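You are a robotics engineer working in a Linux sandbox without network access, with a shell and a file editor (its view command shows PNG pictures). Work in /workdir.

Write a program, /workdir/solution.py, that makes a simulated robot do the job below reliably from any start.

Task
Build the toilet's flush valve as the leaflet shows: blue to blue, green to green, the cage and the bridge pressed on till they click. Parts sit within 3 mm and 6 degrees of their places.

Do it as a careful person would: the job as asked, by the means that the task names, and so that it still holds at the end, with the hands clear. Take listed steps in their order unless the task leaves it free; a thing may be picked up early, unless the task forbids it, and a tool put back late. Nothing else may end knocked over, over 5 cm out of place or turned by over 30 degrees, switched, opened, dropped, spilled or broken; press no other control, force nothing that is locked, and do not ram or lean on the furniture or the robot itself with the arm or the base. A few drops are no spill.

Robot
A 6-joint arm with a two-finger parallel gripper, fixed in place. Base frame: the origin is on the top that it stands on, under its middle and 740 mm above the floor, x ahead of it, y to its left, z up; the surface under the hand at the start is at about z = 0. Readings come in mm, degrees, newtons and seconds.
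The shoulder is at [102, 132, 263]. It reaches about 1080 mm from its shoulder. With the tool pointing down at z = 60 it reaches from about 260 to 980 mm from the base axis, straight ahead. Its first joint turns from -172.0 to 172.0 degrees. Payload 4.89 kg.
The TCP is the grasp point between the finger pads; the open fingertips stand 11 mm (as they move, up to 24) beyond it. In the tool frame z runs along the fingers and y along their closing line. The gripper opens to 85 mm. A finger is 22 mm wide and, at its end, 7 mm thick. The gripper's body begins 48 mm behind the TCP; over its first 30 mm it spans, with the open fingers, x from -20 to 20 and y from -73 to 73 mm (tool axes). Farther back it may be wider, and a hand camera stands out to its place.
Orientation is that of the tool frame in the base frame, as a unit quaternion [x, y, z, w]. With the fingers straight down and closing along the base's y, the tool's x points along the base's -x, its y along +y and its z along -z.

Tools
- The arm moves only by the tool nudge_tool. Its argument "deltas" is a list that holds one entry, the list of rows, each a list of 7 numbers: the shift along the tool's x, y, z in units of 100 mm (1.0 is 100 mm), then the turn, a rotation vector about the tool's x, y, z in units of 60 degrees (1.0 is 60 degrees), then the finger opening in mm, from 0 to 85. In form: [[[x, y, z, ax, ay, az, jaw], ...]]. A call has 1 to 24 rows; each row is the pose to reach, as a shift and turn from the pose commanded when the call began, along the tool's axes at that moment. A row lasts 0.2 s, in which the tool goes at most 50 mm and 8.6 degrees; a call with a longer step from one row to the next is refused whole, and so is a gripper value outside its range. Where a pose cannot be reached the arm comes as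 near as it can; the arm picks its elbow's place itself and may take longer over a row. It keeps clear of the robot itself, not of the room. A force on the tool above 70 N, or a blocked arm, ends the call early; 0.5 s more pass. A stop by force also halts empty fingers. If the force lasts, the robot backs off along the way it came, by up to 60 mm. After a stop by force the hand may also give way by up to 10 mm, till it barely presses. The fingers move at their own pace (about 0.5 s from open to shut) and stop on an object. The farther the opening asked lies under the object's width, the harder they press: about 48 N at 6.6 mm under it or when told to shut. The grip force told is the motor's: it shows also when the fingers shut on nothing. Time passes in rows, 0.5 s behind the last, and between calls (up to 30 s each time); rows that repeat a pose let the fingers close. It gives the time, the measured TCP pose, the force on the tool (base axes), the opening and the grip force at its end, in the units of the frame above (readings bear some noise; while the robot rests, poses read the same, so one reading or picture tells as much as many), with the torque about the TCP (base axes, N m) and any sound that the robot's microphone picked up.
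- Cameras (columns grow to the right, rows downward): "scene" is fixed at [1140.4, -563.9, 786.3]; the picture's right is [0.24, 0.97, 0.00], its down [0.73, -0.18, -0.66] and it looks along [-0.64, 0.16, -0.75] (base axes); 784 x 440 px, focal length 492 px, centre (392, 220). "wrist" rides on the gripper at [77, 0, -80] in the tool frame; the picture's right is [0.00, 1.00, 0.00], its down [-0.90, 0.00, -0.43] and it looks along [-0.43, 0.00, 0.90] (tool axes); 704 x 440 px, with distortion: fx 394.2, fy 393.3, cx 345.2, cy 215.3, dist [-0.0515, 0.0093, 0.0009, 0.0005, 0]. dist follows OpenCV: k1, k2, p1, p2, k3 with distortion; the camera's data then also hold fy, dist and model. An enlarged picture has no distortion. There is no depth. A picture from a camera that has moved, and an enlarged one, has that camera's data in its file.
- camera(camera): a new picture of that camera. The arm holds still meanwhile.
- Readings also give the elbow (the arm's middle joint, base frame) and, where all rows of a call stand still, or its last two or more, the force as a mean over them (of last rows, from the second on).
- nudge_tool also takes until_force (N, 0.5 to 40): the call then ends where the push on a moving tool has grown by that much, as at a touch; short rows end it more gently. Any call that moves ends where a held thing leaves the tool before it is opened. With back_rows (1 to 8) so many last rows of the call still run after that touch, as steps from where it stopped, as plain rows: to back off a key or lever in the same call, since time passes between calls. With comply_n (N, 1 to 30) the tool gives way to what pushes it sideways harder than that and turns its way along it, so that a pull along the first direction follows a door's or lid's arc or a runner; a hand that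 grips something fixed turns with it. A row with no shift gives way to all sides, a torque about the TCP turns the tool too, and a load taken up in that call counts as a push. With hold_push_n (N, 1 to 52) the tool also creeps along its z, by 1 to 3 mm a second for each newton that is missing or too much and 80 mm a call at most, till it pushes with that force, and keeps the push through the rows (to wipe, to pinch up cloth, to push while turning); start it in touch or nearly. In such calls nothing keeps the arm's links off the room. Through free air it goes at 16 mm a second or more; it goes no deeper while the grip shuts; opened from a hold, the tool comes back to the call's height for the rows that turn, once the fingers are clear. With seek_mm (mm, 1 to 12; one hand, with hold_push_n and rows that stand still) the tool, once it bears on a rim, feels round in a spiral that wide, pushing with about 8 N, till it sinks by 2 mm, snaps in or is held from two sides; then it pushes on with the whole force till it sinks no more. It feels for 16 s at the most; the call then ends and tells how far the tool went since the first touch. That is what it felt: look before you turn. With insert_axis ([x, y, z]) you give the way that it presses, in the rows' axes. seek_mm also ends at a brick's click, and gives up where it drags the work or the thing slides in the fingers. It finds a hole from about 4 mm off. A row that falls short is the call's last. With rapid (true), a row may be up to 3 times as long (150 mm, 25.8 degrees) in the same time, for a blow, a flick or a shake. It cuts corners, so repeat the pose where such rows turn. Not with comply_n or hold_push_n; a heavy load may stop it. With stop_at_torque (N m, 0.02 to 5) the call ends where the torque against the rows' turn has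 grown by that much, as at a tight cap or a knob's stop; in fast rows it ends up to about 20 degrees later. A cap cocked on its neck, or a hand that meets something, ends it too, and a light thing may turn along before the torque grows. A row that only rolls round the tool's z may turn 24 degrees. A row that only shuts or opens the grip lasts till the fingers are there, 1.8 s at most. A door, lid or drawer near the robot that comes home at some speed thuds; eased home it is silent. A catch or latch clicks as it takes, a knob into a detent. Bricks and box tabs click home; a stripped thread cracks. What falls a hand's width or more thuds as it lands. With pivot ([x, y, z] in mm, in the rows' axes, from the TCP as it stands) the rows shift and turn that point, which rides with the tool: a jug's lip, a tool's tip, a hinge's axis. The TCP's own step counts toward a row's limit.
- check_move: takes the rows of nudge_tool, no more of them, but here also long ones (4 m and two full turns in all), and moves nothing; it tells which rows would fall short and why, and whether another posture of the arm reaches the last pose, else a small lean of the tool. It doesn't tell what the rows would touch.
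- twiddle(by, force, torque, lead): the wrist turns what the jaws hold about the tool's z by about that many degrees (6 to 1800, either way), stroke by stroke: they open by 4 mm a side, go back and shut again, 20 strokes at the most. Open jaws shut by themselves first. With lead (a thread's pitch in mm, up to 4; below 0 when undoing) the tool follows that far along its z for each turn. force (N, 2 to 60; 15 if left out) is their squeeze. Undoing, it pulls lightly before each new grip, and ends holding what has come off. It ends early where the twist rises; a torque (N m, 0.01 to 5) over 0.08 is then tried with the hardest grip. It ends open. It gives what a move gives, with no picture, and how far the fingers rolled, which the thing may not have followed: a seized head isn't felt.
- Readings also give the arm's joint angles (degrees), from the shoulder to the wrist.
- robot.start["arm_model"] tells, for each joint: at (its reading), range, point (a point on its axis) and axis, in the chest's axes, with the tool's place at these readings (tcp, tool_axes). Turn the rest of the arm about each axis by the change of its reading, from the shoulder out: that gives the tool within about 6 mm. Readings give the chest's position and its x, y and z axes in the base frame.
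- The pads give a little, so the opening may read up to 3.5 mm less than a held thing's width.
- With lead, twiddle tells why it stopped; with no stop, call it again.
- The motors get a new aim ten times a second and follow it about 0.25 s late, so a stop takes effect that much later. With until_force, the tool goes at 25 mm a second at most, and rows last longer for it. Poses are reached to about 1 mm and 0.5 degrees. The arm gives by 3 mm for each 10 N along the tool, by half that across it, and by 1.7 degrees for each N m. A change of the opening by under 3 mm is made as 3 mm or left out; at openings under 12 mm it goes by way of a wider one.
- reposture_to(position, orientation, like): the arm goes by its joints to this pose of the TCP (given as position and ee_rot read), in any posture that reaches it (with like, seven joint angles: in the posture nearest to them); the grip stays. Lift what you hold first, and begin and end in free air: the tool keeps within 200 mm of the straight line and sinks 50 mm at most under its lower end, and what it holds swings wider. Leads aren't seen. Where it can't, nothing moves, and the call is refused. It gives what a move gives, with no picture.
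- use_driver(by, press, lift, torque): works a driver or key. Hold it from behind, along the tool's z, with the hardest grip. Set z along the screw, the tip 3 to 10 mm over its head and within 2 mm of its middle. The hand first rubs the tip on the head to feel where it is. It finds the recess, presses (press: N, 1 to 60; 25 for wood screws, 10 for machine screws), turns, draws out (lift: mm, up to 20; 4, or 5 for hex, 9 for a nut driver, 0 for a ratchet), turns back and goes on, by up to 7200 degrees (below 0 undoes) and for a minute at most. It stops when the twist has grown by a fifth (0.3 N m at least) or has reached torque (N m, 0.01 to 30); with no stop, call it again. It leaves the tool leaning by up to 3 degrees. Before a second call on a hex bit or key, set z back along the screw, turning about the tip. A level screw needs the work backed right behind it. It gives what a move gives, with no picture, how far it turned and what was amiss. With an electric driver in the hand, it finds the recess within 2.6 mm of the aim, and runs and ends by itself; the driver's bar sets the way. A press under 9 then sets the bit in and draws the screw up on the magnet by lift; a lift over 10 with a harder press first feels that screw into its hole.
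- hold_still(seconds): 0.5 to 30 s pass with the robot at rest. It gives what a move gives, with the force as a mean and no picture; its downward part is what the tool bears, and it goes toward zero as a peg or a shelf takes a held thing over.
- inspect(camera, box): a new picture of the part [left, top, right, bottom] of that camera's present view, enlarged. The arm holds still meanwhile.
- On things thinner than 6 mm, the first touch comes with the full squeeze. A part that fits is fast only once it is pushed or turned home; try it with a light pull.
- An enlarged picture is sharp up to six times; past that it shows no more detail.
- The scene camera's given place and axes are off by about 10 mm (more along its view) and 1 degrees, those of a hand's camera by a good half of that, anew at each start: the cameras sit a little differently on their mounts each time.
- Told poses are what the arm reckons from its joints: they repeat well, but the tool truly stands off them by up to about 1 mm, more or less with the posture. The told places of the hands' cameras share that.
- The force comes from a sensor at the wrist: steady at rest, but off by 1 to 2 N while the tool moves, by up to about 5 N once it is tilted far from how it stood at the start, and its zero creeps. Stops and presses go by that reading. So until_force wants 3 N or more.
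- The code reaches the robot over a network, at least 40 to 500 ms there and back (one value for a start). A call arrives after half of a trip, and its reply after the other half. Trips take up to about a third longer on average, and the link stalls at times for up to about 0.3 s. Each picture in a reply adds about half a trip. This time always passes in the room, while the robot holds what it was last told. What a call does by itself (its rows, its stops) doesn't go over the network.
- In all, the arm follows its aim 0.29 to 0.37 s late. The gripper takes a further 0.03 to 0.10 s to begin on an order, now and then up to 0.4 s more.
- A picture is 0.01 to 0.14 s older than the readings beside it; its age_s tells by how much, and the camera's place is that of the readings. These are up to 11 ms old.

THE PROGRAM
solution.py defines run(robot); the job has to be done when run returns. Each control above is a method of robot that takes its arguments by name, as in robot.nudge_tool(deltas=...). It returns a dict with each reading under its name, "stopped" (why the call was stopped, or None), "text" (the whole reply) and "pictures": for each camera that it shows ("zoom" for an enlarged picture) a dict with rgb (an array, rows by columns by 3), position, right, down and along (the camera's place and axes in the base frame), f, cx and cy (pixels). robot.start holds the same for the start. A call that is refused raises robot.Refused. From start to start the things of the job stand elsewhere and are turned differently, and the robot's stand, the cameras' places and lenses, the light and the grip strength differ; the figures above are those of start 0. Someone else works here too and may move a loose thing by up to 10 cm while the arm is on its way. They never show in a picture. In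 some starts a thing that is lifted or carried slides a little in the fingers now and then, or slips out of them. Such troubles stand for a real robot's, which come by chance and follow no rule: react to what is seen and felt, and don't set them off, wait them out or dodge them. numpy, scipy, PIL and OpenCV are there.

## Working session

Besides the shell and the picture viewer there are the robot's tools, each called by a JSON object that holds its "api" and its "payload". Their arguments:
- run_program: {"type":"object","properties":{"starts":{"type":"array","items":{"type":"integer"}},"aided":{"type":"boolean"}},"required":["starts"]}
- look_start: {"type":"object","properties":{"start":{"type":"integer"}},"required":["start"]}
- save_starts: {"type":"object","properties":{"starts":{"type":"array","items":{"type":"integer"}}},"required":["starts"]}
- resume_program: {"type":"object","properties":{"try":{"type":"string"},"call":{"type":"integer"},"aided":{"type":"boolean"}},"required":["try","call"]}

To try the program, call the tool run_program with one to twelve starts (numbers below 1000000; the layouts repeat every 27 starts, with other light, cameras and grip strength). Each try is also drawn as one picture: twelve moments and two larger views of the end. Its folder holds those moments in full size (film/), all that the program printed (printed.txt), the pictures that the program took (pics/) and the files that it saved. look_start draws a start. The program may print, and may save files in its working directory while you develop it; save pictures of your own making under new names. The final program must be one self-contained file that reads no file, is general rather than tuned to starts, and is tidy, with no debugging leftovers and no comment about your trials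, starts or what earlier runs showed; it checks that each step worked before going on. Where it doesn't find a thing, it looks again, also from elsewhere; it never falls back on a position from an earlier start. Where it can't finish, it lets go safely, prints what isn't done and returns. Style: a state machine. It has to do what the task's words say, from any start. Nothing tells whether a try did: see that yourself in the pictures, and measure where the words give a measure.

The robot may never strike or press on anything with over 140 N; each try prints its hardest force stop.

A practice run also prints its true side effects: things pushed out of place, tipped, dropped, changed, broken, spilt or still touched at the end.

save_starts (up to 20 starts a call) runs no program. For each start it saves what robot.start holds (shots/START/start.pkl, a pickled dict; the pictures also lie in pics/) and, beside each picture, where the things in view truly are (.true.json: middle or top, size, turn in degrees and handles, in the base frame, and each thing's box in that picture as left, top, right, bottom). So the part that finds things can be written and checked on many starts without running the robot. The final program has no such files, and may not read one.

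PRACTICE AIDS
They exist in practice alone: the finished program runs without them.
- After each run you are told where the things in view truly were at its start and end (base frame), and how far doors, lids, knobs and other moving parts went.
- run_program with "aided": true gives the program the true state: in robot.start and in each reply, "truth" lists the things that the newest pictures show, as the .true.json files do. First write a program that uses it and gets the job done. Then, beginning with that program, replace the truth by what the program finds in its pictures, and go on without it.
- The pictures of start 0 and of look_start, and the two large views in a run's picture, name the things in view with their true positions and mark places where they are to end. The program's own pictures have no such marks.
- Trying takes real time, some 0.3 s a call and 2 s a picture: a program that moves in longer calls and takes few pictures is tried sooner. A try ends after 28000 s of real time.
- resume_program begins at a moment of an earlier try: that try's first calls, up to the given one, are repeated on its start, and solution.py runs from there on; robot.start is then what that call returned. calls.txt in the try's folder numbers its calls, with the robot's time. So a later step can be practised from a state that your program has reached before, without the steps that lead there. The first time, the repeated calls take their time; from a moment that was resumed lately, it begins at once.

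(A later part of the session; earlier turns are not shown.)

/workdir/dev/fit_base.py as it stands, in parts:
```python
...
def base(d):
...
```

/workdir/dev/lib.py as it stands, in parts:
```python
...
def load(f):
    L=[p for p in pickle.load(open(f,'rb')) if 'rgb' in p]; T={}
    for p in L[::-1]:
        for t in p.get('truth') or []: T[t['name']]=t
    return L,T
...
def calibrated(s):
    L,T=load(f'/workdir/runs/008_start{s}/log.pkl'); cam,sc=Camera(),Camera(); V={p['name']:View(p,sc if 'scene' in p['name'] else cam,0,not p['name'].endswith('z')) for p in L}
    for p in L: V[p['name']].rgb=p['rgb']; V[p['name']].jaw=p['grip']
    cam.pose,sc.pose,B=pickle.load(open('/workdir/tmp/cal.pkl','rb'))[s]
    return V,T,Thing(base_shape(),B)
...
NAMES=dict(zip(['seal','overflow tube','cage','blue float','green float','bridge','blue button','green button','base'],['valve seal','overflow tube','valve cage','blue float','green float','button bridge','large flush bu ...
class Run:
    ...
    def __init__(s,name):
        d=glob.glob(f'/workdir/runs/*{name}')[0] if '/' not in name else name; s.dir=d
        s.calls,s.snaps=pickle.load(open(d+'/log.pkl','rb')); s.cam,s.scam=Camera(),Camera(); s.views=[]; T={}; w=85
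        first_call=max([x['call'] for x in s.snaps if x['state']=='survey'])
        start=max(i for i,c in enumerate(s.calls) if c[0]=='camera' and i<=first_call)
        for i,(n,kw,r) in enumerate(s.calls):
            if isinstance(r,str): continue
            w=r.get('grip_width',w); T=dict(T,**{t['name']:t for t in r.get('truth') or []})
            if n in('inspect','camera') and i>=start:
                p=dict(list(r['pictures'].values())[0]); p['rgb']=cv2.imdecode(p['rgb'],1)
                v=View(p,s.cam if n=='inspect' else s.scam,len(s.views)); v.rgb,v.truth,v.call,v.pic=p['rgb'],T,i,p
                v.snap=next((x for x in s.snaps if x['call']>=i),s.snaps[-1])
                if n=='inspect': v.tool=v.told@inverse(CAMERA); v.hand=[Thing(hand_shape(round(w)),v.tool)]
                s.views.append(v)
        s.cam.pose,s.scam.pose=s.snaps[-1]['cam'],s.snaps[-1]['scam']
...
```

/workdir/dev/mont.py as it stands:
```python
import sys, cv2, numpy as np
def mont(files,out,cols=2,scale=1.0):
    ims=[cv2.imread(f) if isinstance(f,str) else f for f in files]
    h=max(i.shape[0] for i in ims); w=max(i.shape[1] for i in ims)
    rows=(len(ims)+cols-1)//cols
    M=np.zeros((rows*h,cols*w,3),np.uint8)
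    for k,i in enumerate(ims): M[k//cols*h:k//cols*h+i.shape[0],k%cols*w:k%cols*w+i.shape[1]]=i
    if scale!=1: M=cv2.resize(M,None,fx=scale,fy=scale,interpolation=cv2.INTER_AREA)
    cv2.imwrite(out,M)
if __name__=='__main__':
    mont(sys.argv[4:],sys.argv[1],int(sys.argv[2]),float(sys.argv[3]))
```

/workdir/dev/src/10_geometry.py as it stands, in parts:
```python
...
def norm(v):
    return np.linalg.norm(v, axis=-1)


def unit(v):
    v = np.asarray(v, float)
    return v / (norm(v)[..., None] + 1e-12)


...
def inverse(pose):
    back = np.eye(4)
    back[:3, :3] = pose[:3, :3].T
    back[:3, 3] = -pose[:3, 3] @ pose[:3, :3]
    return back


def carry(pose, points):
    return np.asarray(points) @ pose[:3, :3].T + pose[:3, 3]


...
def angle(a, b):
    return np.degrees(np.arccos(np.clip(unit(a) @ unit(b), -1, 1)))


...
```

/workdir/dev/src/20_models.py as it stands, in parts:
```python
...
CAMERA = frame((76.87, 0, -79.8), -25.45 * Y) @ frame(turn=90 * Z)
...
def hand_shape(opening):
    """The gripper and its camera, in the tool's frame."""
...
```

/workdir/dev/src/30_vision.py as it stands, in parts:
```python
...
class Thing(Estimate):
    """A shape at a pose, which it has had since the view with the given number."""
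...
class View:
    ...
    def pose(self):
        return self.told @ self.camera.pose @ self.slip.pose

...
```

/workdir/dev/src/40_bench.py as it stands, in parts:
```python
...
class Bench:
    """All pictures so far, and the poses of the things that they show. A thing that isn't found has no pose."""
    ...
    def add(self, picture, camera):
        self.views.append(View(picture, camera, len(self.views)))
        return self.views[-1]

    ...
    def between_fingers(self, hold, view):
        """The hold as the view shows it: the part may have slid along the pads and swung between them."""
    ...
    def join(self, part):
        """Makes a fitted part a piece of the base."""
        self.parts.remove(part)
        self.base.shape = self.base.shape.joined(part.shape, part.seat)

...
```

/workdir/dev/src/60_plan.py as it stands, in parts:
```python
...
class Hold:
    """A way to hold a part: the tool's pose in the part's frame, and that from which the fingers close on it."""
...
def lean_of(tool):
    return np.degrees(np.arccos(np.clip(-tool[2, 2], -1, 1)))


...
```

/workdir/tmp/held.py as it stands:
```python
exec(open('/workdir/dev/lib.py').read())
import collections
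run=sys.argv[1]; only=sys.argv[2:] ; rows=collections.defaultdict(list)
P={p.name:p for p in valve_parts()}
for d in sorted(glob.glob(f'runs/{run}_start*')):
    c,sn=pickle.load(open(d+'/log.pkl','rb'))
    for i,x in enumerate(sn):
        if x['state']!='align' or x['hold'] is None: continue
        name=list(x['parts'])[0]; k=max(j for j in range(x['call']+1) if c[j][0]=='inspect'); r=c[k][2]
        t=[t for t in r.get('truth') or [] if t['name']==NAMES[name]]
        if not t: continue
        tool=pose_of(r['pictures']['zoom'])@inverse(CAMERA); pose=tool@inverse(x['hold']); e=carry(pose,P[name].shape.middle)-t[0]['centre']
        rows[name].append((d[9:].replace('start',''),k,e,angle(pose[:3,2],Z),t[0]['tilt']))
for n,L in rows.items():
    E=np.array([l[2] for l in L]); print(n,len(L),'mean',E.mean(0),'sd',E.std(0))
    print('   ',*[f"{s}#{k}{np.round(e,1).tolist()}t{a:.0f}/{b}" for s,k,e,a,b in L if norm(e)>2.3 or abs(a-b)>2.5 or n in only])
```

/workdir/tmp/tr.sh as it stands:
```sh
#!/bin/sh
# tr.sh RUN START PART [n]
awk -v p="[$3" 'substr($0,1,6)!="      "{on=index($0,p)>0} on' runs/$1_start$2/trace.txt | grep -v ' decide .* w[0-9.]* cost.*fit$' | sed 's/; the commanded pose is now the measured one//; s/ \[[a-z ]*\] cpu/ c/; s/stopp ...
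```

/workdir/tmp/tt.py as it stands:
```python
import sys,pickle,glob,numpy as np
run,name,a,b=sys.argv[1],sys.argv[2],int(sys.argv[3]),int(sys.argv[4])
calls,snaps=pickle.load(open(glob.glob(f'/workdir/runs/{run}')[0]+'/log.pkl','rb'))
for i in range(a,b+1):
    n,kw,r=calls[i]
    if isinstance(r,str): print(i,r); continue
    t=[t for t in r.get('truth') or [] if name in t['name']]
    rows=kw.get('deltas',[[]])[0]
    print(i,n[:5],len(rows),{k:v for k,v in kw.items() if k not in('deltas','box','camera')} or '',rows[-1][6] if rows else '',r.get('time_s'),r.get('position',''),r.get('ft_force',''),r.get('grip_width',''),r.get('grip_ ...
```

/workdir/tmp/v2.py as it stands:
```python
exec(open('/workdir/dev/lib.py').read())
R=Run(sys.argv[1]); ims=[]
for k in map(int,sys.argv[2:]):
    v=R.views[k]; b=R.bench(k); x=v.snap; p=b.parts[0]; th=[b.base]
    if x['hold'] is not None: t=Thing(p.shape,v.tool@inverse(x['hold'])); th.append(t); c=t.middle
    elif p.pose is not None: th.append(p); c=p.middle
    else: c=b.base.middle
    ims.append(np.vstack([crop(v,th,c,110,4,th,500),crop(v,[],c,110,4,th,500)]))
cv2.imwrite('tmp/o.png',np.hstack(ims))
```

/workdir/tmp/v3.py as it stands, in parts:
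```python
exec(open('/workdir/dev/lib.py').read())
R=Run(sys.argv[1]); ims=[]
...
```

View /workdir/runs/019_start34/film.png

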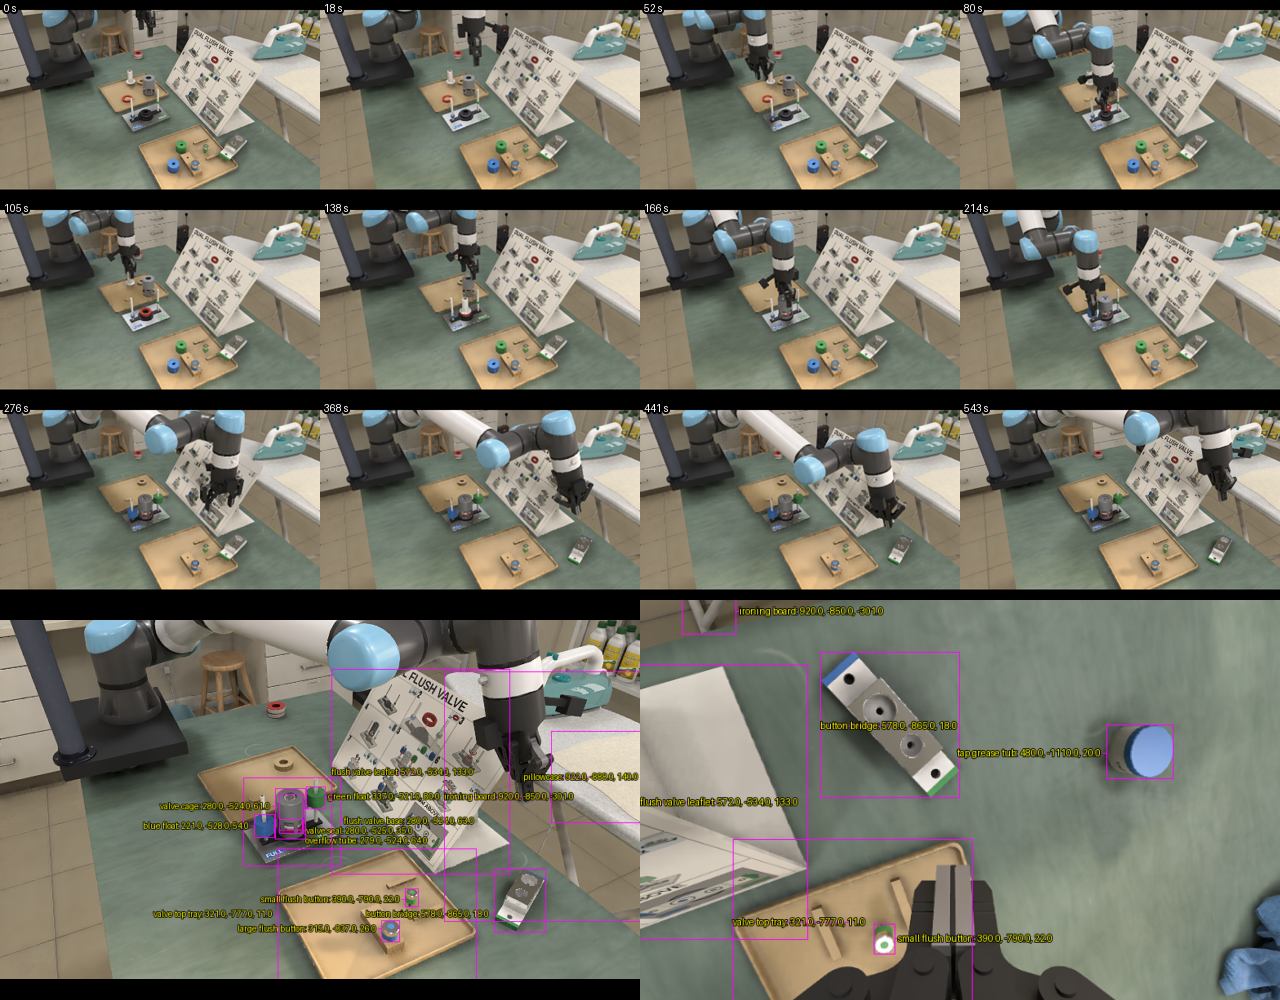

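```bash
cd /workdir; tmp/tr.sh 019 31 "seal" 34 | grep -v decide | cut -c1-120; echo; tmp/tr.sh 019 18 "green button" 60 | grep -v "decide\|track base" | cut -c1-110 | tail -32
```

```text
   4.8 #2 v0 survey c3 at [209.1, -421.4, 373.6] w85.0
  18.0 #8 v3 calibrate c2 at [566.7, -417.4, 266.3] w85.0
  18.0 #9 v0 survey c4 at [566.7, -417.4, 266.3] w85.0
  36.1 #15 v3 calibrate c3 at [532.3, -452.6, 265.7] w85.0
  46.4 #19 v5 take_stock c15 at [336.2, -355.5, 243.1] w85.0
  70.0 #21 v6 approach c1 at [709.7, -673.6, 143.4] w26.9 cost99 lean12 open27.2 
      track seal share1.00 [0.4, 0.0, -0.2] mark0.82
  83.9 #25 v6 grasp c0 at [714.4, -680.7, 135.7] w14.0
  87.0 #26 v6 bring c0 at [515.2, -436.9, 175.8] w14.0 cost17 lean0 open21.2 fit
  87.0 #27 v7 align c0 at [515.5, -436.8, 176.1] w14.0 cost61 lean22 open21.2 
      held [1.7, -0.3, -0.3] [-5.6, -21.3, -0.9] share0.71 mark0.46
      track base share0.79 [-0.1, 0.2, -0.0] mark0.68 fresh
  90.8 #28 v7 bring c0 at [613.0, -318.1, 175.7] w13.7 cost61 lean22 open21.2 
  90.8 #29 v8 align c0 at [613.1, -317.7, 175.7] w13.7 cost14 lean22 open21.2 
      held [-0.1, -0.0, -0.2] [-0.6, 0.4, -0.0] share0.72 mark0.44
  99.3 #31 v8 insert c0 at [613.2, -318.7, 40.7] w13.7
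      #31 row 12: the force on the tool changed by as much as was asked; the commanded po | None F[0.5, -0.5, -0.5]
 102.5 #32 v8 recover c0 at [612.7, -317.8, 200.9] w13.7
 104.3 #33 v8 bring c0 at [612.7, -317.8, 176.8] w13.7 cost59 lean22 open21.2 
 104.3 #34 v9 align c0 at [612.9, -317.2, 176.8] w13.7 cost17 lean23 open21.2 
      held [0.8, 0.4, -0.4] [5.8, -2.5, -0.6] share0.69 mark0.53
 113.0 #36 v9 insert c0 at [610.3, -318.4, 34.9] w13.7
      #36 row 13: the force on the tool changed by as much as was asked; the commanded po | None F[0.9, -0.7, 0.3]
 116.2 #37 v9 recover c0 at [610.5, -318.2, 199.7] w13.7
 118.8 #38 v9 bring c0 at [544.5, -235.0, 175.3] w13.7 cost60 lean23 open21.2 
 118.8 #39 v10 align c0 at [544.5, -234.5, 175.3] w13.7 cost14 lean23 open21.2 
      held [0.1, -0.1, -0.0] [0.2, 0.7, -0.1] share0.72 mark0.60
 127.6 #41 v10 insert c0 at [544.4, -235.9, 33.6] w13.7
      #41 row 13: the force on the tool changed by as much as was asked; the commanded po | None F[0.4, -0.4, 0.5]

 365.4 #134 v37 grasp c0 at [292.1, -717.8, 152.9] w18.9
 368.1 #135 v37 bring c0 at [235.8, -564.8, 218.8] w18.9 cost12 lean0 open26.6 fit
 368.1 #136 v38 align c1 at [236.2, -565.3, 218.7] w18.9 cost10 lean1 open26.6 fit
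      held [1.5, 0.0, -0.1] [-0.1, -0.6, -0.0] share1.00 mark0.74
 372.6 #137 v38 insert c0 at [236.7, -565.8, 175.0] w18.9
      #137 row 15: the force on the tool changed by as much as was asked; the commanded po | None F[-0.4, 0.5,
 374.4 #138 v38 stuck c0 at [236.6, -565.5, 202.0] w18.9
 374.4 #139 v39 align c1 at [237.1, -566.0, 201.9] w18.9 cost12 lean3 open26.6 fit
      held [1.4, -0.1, 0.1] [-0.1, -2.6, -0.0] share1.00 mark0.75
 378.2 #140 v39 insert c0 at [235.6, -565.0, 174.3] w18.9
      #140 row 12: the force on the tool changed by as much as was asked; the commanded po | None F[-0.5, 0.4,
 388.4 #142 v39 stuck c0 at [230.5, -564.7, 164.9] w18.9
      #141 row 3: it sank and bears again, or is held from two sides; the commanded pose i | None F[-3.0, 1.7,
 390.4 #144 v40 release c0 at [231.1, -564.9, 218.4] w18.9
      under share0.68 mark0.27
 392.2 #145 v40 bring c0 at [236.2, -564.8, 218.3] w18.9 cost12 lean3 open26.6 fit
 392.2 #146 v41 align c1 at [236.8, -565.3, 218.2] w18.9 cost16 lean5 open26.6 fit
      held [0.4, -0.1, 0.5] [-0.3, -1.4, -0.0] share1.00 mark0.73
 396.8 #147 v41 insert c0 at [231.7, -564.7, 174.0] w18.9
      #147 row 16: the force on the tool changed by as much as was asked; the commanded po | None F[0.2, 0.3, 
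 398.6 #148 v41 stuck c0 at [231.7, -564.6, 201.5] w18.9
 398.6 #149 v42 align c1 at [232.1, -564.9, 201.5] w18.9 cost19 lean6 open26.6 fit
      held [0.5, -0.0, 0.6] [-0.0, -1.6, -0.0] share1.00 mark0.73
 402.7 #150 v42 insert c0 at [230.7, -564.0, 165.1] w18.4
 406.2 #153 v43 release c0 at [230.5, -563.5, 205.4] w26.9
      under share0.65 mark0.69
 408.4 #155 v44 check c1 at [232.0, -557.0, 250.0] w26.9
      off [-0.1, 0.2, 2.6] tilt1.7 r0.54 base0.65
 415.6 #157 v44 press c0 at [231.8, -565.2, 208.9] w0.0
      #156 row 21: the force on the tool changed by as much as was asked; the commanded po | None F[-0.3, 0.1,
 419.9 #159 v45 check c1 at [223.7, -566.0, 250.0] w0.0
      off [-0.1, -0.0, -1.3] tilt1.0 r0.58 base0.63
```

```bash
cd /workdir; python3 tmp/tt.py 019_start18 "small" 133 153 | cut -c1-230 | sed 's/stopped in.*|/|/;s/{.*}//' | grep -v inspe; python3 tmp/held.py 019;  python3 tmp/tt.py 019_start31 "seal" 21 56 | cut -c1-230 | sed 's/stopped in.*|/|/;s/{.*}//' | grep -v inspe; python3 tmp/v2.py 019_start31 7 9 10
```

```text
133 nudge 3  13.600000000000001 362.0 [292.1, -718.1, 51.3] [-0.3, 0.7, 0.3] 18.9 26.8   | [292.0, -718.0, 22.0] y178.0 t0
134 nudge 13  13.600000000000001 365.4 [292.1, -717.8, 152.9] [-0.2, -0.2, 0.5] 18.9 26.6   | [292.0, -718.0, 123.0] y178.0 t0
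135 nudge 9  13.600000000000001 368.1 [235.8, -564.8, 218.8] [-0.3, 0.2, -0.2] 18.9 27.0   | [236.0, -564.0, 189.0] y144.0 t0
137 nudge 16  13.600000000000001 372.6 [236.7, -565.8, 175.0] [-0.4, 0.5, 0.8] 18.9 26.5 | [237.0, -565.0, 146.0] y144.0 t2
138 nudge 5  13.600000000000001 374.4 [236.6, -565.5, 202.0] [0.2, 0.3, 0.7] 18.9 26.0   | [237.0, -565.0, 173.0] y144.0 t2
140 nudge 13  13.600000000000001 378.2 [235.6, -565.0, 174.3] [-0.5, 0.4, 0.0] 18.9 26.6 | [236.0, -565.0, 146.0] y143.0 t2
141 nudge 3  13.600000000000001 387.2 [230.2, -564.3, 165.5] [-3.0, 1.7, -0.7] 18.9 26.2 stopped in row 3: it sank a
142 nudge 2  13.600000000000001 388.4 [230.5, -564.7, 164.9] [-2.8, 2.5, 3.6] 18.9 25.8   | [231.0, -566.0, 136.0] y139.0 t1
144 nudge 5  13.600000000000001 390.4 [231.1, -564.9, 218.4] [-0.5, -0.1, -0.4] 18.9 25.1   | [232.0, -566.0, 190.0] y139.0 t1
145 nudge 4  13.600000000000001 392.2 [236.2, -564.8, 218.3] [-0.6, -0.4, -0.1] 18.9 26.1   | [237.0, -565.0, 189.0] y138.0 t1
147 nudge 17  13.600000000000001 396.8 [231.7, -564.7, 174.0] [0.2, 0.3, 0.7] 18.9 26.3 | [232.0, -566.0, 145.0] y135.0 t1
148 nudge 5  13.600000000000001 398.6 [231.7, -564.6, 201.5] [-0.4, 0.3, -0.5] 18.9 26.4   | [232.0, -566.0, 173.0] y135.0 t1
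150 nudge 13  13.600000000000001 402.7 [230.7, -564.0, 165.1] [-0.4, 1.3, 2.4] 18.4 26.2   | [231.0, -566.0, 137.0] y135.0 t0
152 nudge 3  26.6 404.6 [230.8, -563.9, 164.7] [-0.2, 1.2, 2.4] 26.9 0.8   | [231.0, -565.0, 133.0] y131.0 t0
153 nudge 4  26.6 406.2 [230.5, -563.5, 205.4] [0.0, 0.1, -0.9] 26.9 0.0   | [231.0, -565.0, 134.0] y131.0 t0
seal 32 mean [ 0.02  0.06 -0.56] sd [0.47 0.6  0.77]
    12#19[0.0, -0.0, -0.4]t3/0 15#19[0.1, 1.3, -0.4]t3/0 15#22[-0.4, 1.5, -1.9]t2/3 17#19[-0.2, -0.3, -1.5]t4/0 17#22[-1.1, -0.9, -1.9]t2/4 31#27[0.3, 0.7, 1.1]t22/12 31#29[0.4, 0.8, 0.8]t1/27 31#34[0.1, 0.1, -1.7]t6/21 31#39[0.4, -0.3, -2.3]t1/19
overflow tube 24 mean [ 0.16 -0.1  -0.31] sd [0.37 0.46 0.44]
   
cage 27 mean [ 0.   -0.06 -0.96] sd [0.62 0.51 0.52]
   
blue float 19 mean [-0.11 -0.22 -0.41] sd [0.49 0.38 0.38]
   
green float 11 mean [-0.06 -0.07 -0.41] sd [0.38 0.56 0.4 ]
   
bridge 12 mean [ 0.46  0.21 -0.35] sd [0.41 0.49 0.41]
   
blue button 10 mean [ 0.2  -0.1  -0.57] sd [0.4  0.5  0.54]
    12#137[0.2, 0.1, -1.0]t4/1 43#138[0.9, -0.7, -0.9]t3/0
green button 14 mean [-0.31  0.09 -1.22] sd [0.51 0.5  0.94]
    19#160[-1.1, 0.5, -2.5]t2/0 19#163[-1.1, 0.0, -2.8]t0/2 43#151[0.7, -0.2, -2.4]t4/0
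22 nudge 21  27.2 76.5 [714.3, -680.4, 56.1] [0.6, -0.1, -0.1] 26.9 0.0   | [736.0, -682.0, 9.0] y54.0 t0
23 nudge 6  27.2 78.5 [714.5, -680.6, 32.4] [0.6, 0.3, -0.2] 26.9 0.1   | [736.0, -682.0, 9.0] y54.0 t0
24 nudge 3  8.2 80.5 [714.4, -680.5, 31.5] [0.6, 0.3, 0.0] 14.0 28.1   | [736.0, -682.0, 9.0] y54.0 t1
25 nudge 13  8.2 83.9 [714.4, -680.7, 135.7] [0.3, 0.3, -1.2] 14.0 28.4   | [736.0, -683.0, 113.0] y54.0 t1
26 nudge 11  8.2 87.0 [515.2, -436.9, 175.8] [-0.2, 0.2, -0.5] 14.0 28.0   | [532.0, -438.0, 149.0] y57.0 t12
28 nudge 11  8.2 90.8 [613.0, -318.1, 175.7] [0.4, -0.5, 0.3] 13.7 27.8   | [627.0, -328.0, 149.0] y58.0 t27
30 nudge 21  8.2 96.2 [613.2, -318.7, 88.1] [0.9, -0.3, 0.4] 13.7 28.0   | [627.0, -328.0, 61.0] y59.0 t27
31 nudge 13  8.2 99.3 [613.2, -318.7, 40.7] [0.5, -0.5, -0.5] 13.7 27.7 | [628.0, -327.0, 16.0] y59.0 t21
32 nudge 12  8.2 102.5 [612.7, -317.8, 200.9] [0.7, -0.4, -0.6] 13.7 27.1   | [627.0, -326.0, 176.0] y59.0 t21
33 nudge 4  8.2 104.3 [612.7, -317.8, 176.8] [0.8, -0.8, 0.5] 13.7 27.3   | [627.0, -326.0, 152.0] y59.0 t21
35 nudge 21  8.2 109.7 [610.5, -318.4, 87.0] [0.8, -0.7, -0.2] 13.7 27.7   | [627.0, -328.0, 64.0] y57.0 t20
36 nudge 13  8.2 113.0 [610.3, -318.4, 34.9] [0.9, -0.7, 0.3] 13.7 27.4 | [627.0, -328.0, 12.0] y58.0 t19
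37 nudge 12  8.2 116.2 [610.5, -318.2, 199.7] [0.8, -0.8, -0.6] 13.7 27.4   | [627.0, -328.0, 177.0] y58.0 t19
38 nudge 8  8.2 118.8 [544.5, -235.0, 175.3] [0.8, -0.5, 0.2] 13.7 20.3   | [554.0, -251.0, 153.0] y28.0 t19
40 nudge 21  8.2 124.2 [544.1, -236.2, 87.2] [0.1, -0.4, 0.5] 13.7 20.4   | [555.0, -252.0, 65.0] y28.0 t18
41 nudge 13  8.2 127.6 [544.4, -235.9, 33.6] [0.4, -0.4, 0.5] 13.7 20.2 | [555.0, -252.0, 11.0] y28.0 t17
42 nudge 3  21.2 129.2 [544.4, -235.9, 33.7] [0.4, -0.3, 0.8] 20.7 0.0   | [553.0, -253.0, 5.0] y28.0 t0
43 nudge 8  21.2 131.6 [544.6, -235.9, 132.3] [0.3, -0.2, -0.2] 20.7 0.1   | [553.0, -253.0, 5.0] y28.0 t0
44 nudge 8  27.2 135.5 [567.0, -264.4, 129.5] [0.0, 0.9, -0.7] 27.7 0.0   | [553.0, -253.0, 5.0] y28.0 t0
46 nudge 21  27.2 141.2 [563.7, -266.8, 41.4] [-0.2, 0.2, 0.4] 27.7 0.1   | [553.0, -253.0, 5.0] y28.0 t0
47 nudge 4  27.2 142.8 [563.7, -266.6, 26.8] [0.3, 0.5, 0.3] 27.7 0.0   | [553.0, -253.0, 5.0] y28.0 t0
48 nudge 3  8.2 144.4 [563.6, -266.6, 26.9] [0.3, 0.1, 0.6] 12.5 19.0   | [553.0, -253.0, 5.0] y28.0 t0
49 nudge 13  8.2 147.9 [563.3, -266.0, 131.4] [0.2, 0.4, -0.6] 12.5 19.0   | [552.0, -253.0, 109.0] y28.0 t0
50 nudge 14  8.2 151.6 [539.1, -452.4, 172.4] [0.0, 0.5, 0.3] 12.5 19.5   | [531.0, -437.0, 150.0] y15.0 t0
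52 nudge 21  8.2 158.1 [540.2, -452.6, 84.2] [0.1, 0.5, 0.2] 12.5 18.6   | [532.0, -438.0, 62.0] y15.0 t2
53 nudge 4  8.2 159.7 [540.1, -452.5, 69.1] [0.1, 0.5, 0.2] 12.5 19.1   | [532.0, -438.0, 47.0] y15.0 t2
55 nudge 7  8.2 162.4 [539.9, -453.2, 60.6] [-0.8, 1.4, 4.7] 12.5 18.3   | [532.0, -438.0, 38.0] y15.0 t0
```

View /workdir/tmp/o.png

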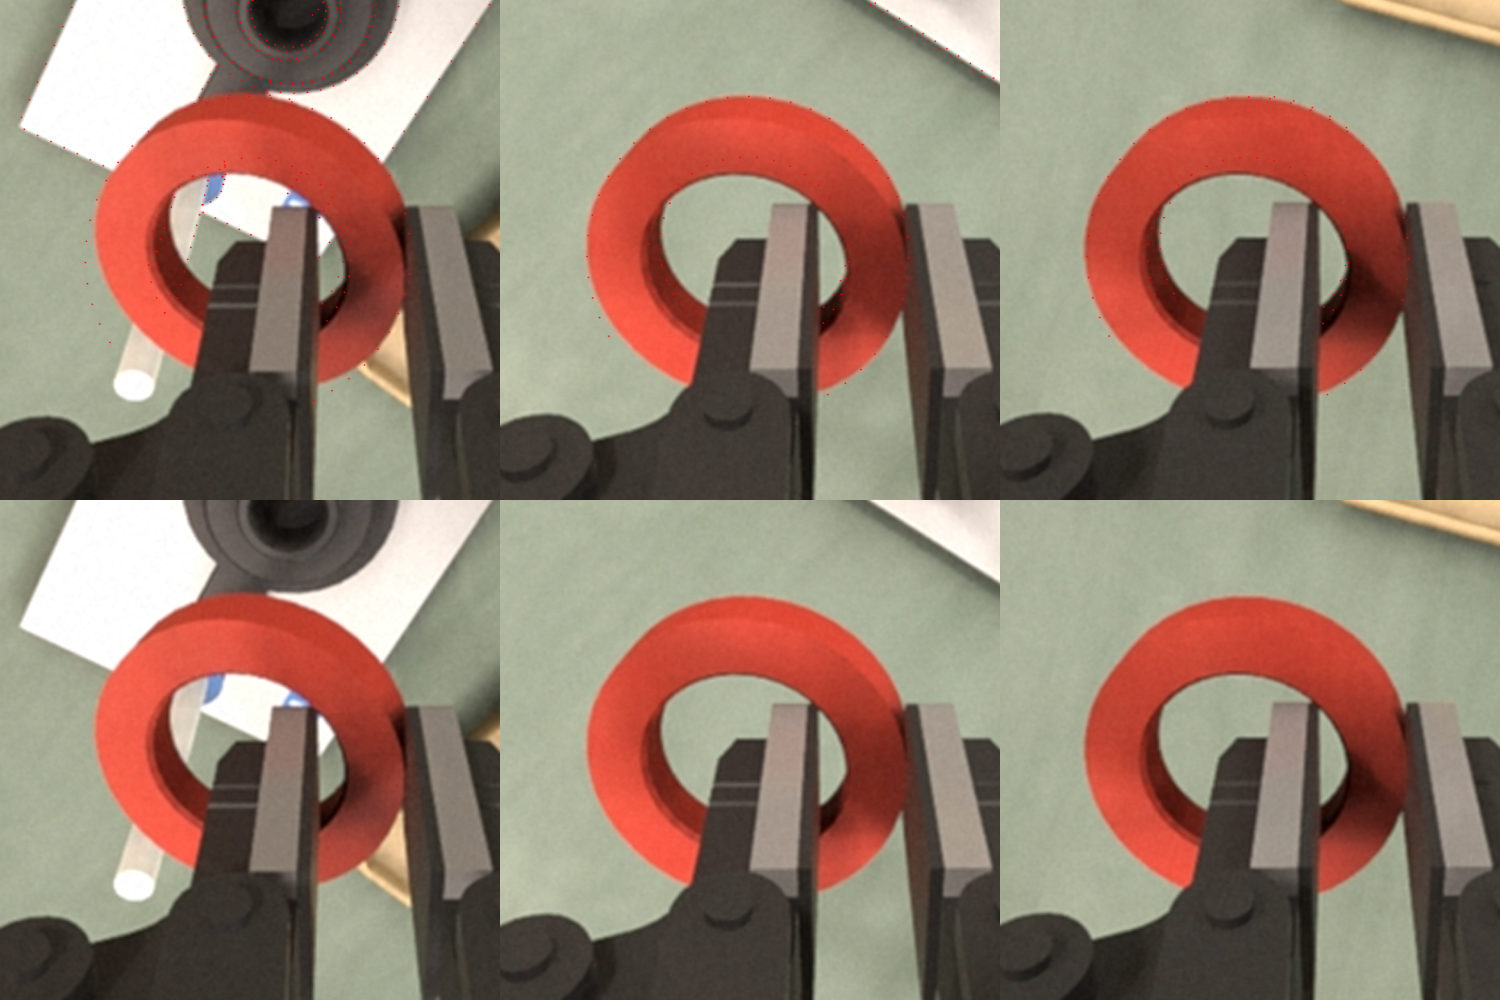

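```bash
cd /workdir; cat > tmp/hd.py <<'E'
exec(open('/workdir/dev/lib.py').read())
out=[]
for d in sorted(sum((glob.glob(f'runs/{r}_start*') for r in sys.argv[2:]),[])):
    c,sn=pickle.load(open(d+'/log.pkl','rb')); T={}; seen=0; w=85
    for i,x in enumerate(sn):
        for n,kw,r in c[seen:x['call']+1]:
            if not isinstance(r,str): T.update({t['name']:t for t in r.get('truth') or []})
        seen=x['call']+1
        if x['state']=='grasp' and x['hold'] is not None:
            name=list(x['parts'])[0]; t=T[NAMES[name]]
            if name=='seal': print(d[5:],'lean',round(lean_of(x['tool'])),'rock',round(np.degrees(np.arcsin(x['tool'][2,1]))),'tilt after',t['tilt'],'w',c[x['call']][2]['grip_width'],end=' | ') if lean_of(x['tool'])>3 else 0
        if x['state']!='align' or x['hold'] is None or x['base'] is None: continue
        name=list(x['parts'])[0]; k=max(j for j in range(x['call']+1) if c[j][0]=='inspect'); r=c[k][2]
        tt={t['name']:t for t in r.get('truth') or []}
        if NAMES[name] not in tt or NAMES['base'] not in tt: continue
        nth=sum(1 for y in sn[max(j for j in range(i) if sn[j]['state']=='grasp'):i] if y['state']=='align')
        out.append(dict(run=d[5:].replace('_start',':'),view=x['view'],name=name,pic=r['pictures']['zoom'],cam=x['cam'],base=x['base'],before=sn[i-1]['hold'],after=x['hold'],t=tt[NAMES[name]],tb=tt[NAMES['base']],parts=list(x['parts']),nth=nth,w=c[k-1][2]['grip_width'] if 'grip_width' in c[k-1][2] else 30))
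pickle.dump(out,open(sys.argv[1],'wb')); print(len(out))
E
python3 tmp/hd.py tmp/hd1.pkl 016 018 019; ls -la tmp/hd1.pkl
cat > tmp/hd2.py <<'E'
exec(open('/workdir/dev/lib.py').read())
import collections
D=pickle.load(open('tmp/hd1.pkl','rb')); B={}
def evaluate(fn,only='',verbose=False):
    rows=collections.defaultdict(list); last={}
    for o in D:
        name=o['name']
        if only not in name: continue
        if name not in B:
            b=Bench()
            for p in list(b.parts):
                if p.name not in o['parts']: b.join(p)
            B[name]=b
        b=B[name]; p=b.parts[0]; b.wrist_camera.pose,b.base.pose=o['cam'],o['base']; b.views=[]
        v=b.add(dict(o['pic'],rgb=cv2.imdecode(o['pic']['rgb'],1)),b.wrist_camera); tool=v.told@inverse(CAMERA); w=min((g.width for g in p.grips),key=lambda g:abs(g-o['w']))
        hold=last[o['run']] if o['nth'] and o['run'] in last else Hold(p,o['before'],w)
        v.hand=[Thing(hand_shape(round(w)),tool),Thing(p.shape,tool@inverse(hold.pose))]
        hold=fn(b,hold,v,o); last[o['run']]=hold; pose=tool@inverse(hold.pose)
        e=carry(pose,p.shape.middle)-o['t']['centre']; eb=np.r_[o['base'][:2,3]-o['tb']['centre'][:2],0]; e=e-eb
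        x=unit(tool[:3,0]*(1,1,0)); y=np.cross(Z,x); a=angle(pose[:3,2],Z); a=min(a,180-a); tt=min(o['t']['tilt'],180-o['t']['tilt'])
        rows[name].append((f"{o['run']}#{o['view']}",np.array([e@x,e@y,e[2],a-tt]),a,tt))
    for n,L in rows.items():
        E=np.array([l[1] for l in L]); print(f'{n:14}',len(L),'mean',E.mean(0),'sd',E.std(0),'rms xy %.2f'%np.sqrt((E[:,:2]**2).sum(1).mean()))
        if verbose: print('   ',*[f"{s}{np.round(e[:3],1).tolist()}t{a:.0f}/{t}" for s,e,a,t in L if norm(e[:2])>1.8 or abs(e[3])>3.5])
logged=lambda b,h,v,o: Hold(h.part,o['after'],h.width)
none=lambda b,h,v,o: h
now=lambda b,h,v,o: b.between_fingers(h,v)
if __name__=='__main__':
    print('logged'); evaluate(logged); print('no look'); evaluate(none,verbose=True)
E
python3 tmp/hd2.py
```

```text
016_start0 lean 6 rock 6 tilt after 0 w 13.6 | 016_start10 lean 6 rock -6 tilt after 0 w 13.7 | 016_start10 lean 11 rock -7 tilt after 9 w 13.7 | 016_start13 lean 32 rock 0 tilt after 1 w 9.9 | 016_start16 lean 32 rock 0 tilt after 1 w 9.9 | 016_start4 lean 12 rock -12 tilt after 0 w 13.7 | 016_start4 lean 9 rock 4 tilt after 10 w 13.9 | 019_start31 lean 12 rock -12 tilt after 1 w 14.0 | 019_start37 lean 6 rock -6 tilt after 1 w 13.6 | 019_start40 lean 45 rock 0 tilt after 1 w 9.6 | 307
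-rw-r--r-- 1 agent agent 129580602 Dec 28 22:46 tmp/hd1.pkl
logged
seal           62 mean [-0.57  0.28 -0.9  -0.97] sd [0.69 0.58 1.23 4.92] rms xy 1.10
overflow tube  50 mean [-0.26  0.11 -0.28  0.14] sd [0.49 0.46 0.47 0.41] rms xy 0.73
cage           57 mean [-0.15  0.12 -0.96  0.14] sd [0.87 0.56 0.72 0.45] rms xy 1.06
blue float     32 mean [-0.39 -0.01 -0.39  0.18] sd [0.5  0.31 0.4  0.33] rms xy 0.71
green float    24 mean [-0.39  0.14 -0.41  0.07] sd [0.58 0.42 0.46 0.37] rms xy 0.83
bridge         28 mean [-0.12 -0.02 -0.37  0.11] sd [0.48 0.49 0.4  0.41] rms xy 0.70
blue button    29 mean [-0.27  0.21 -0.59  0.2 ] sd [0.55 0.52 0.56 1.66] rms xy 0.83
green button   25 mean [-0.93  0.03 -1.1   0.6 ] sd [0.49 0.45 0.83 1.03] rms xy 1.14
no look
seal           62 mean [ 0.07  0.15  0.32 -0.91] sd [0.5  0.62 0.93 2.97] rms xy 0.81
    016:0#7[-0.3, 0.2, 1.2]t0/6 016:10#7[-0.5, -0.3, 1.0]t0/5 016:10#12[0.7, 0.7, 2.0]t0/9 016:11#8[1.7, 0.9, -0.6]t2/2 016:16#10[-0.9, -1.7, -0.0]t0/2 016:4#7[0.3, 1.1, 2.5]t0/12 016:4#8[0.0, 0.4, 2.4]t4/8 016:4#11[-0.2, -0.1, 0.4]t0/9 019:31#7[-0.3, 0.5, 1.7]t0/12 019:31#8[-0.7, 0.8, 1.5]t22/27 019:31#10[0.8, 0.7, -1.0]t24/19 019:37#7[0.4, 0.6, 0.8]t0/5 019:40#7[0.9, 2.0, -0.2]t0/1
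overflow tube  50 mean [-0.24  0.16 -0.39  0.08] sd [0.53 0.53 0.79 0.92] rms xy 0.80
   
cage           57 mean [-0.22  0.12  0.77  0.02] sd [1.09 0.46 1.49 1.03] rms xy 1.21
    016:11#15[1.9, 0.6, 0.9]t0/0 018:5#19[-1.2, 1.4, -0.6]t0/0 019:18#17[-3.6, 0.0, 7.0]t0/4 019:18#18[-4.9, -0.1, 6.7]t4/0
blue float     32 mean [-0.15  0.    0.14  0.06] sd [0.62 0.37 0.56 0.35] rms xy 0.74
   
green float    24 mean [ 0.19  0.17 -0.13 -0.03] sd [0.73 0.49 0.42 0.43] rms xy 0.91
    016:11#22[2.3, 0.9, -1.2]t0/0
bridge         28 mean [-0.15 -0.02  0.89 -0.08] sd [0.65 0.52 1.99 0.51] rms xy 0.85
   
blue button    29 mean [ 0.04  0.22  0.38 -0.09] sd [0.52 0.6  0.43 0.57] rms xy 0.83
   
green button   25 mean [-0.1   0.02 -0.24 -0.02] sd [0.7  0.49 0.6  1.24] rms xy 0.86
    019:18#42[1.2, 0.4, -1.6]t5/1 019:28#38[1.1, 0.6, -0.8]t0/4
```

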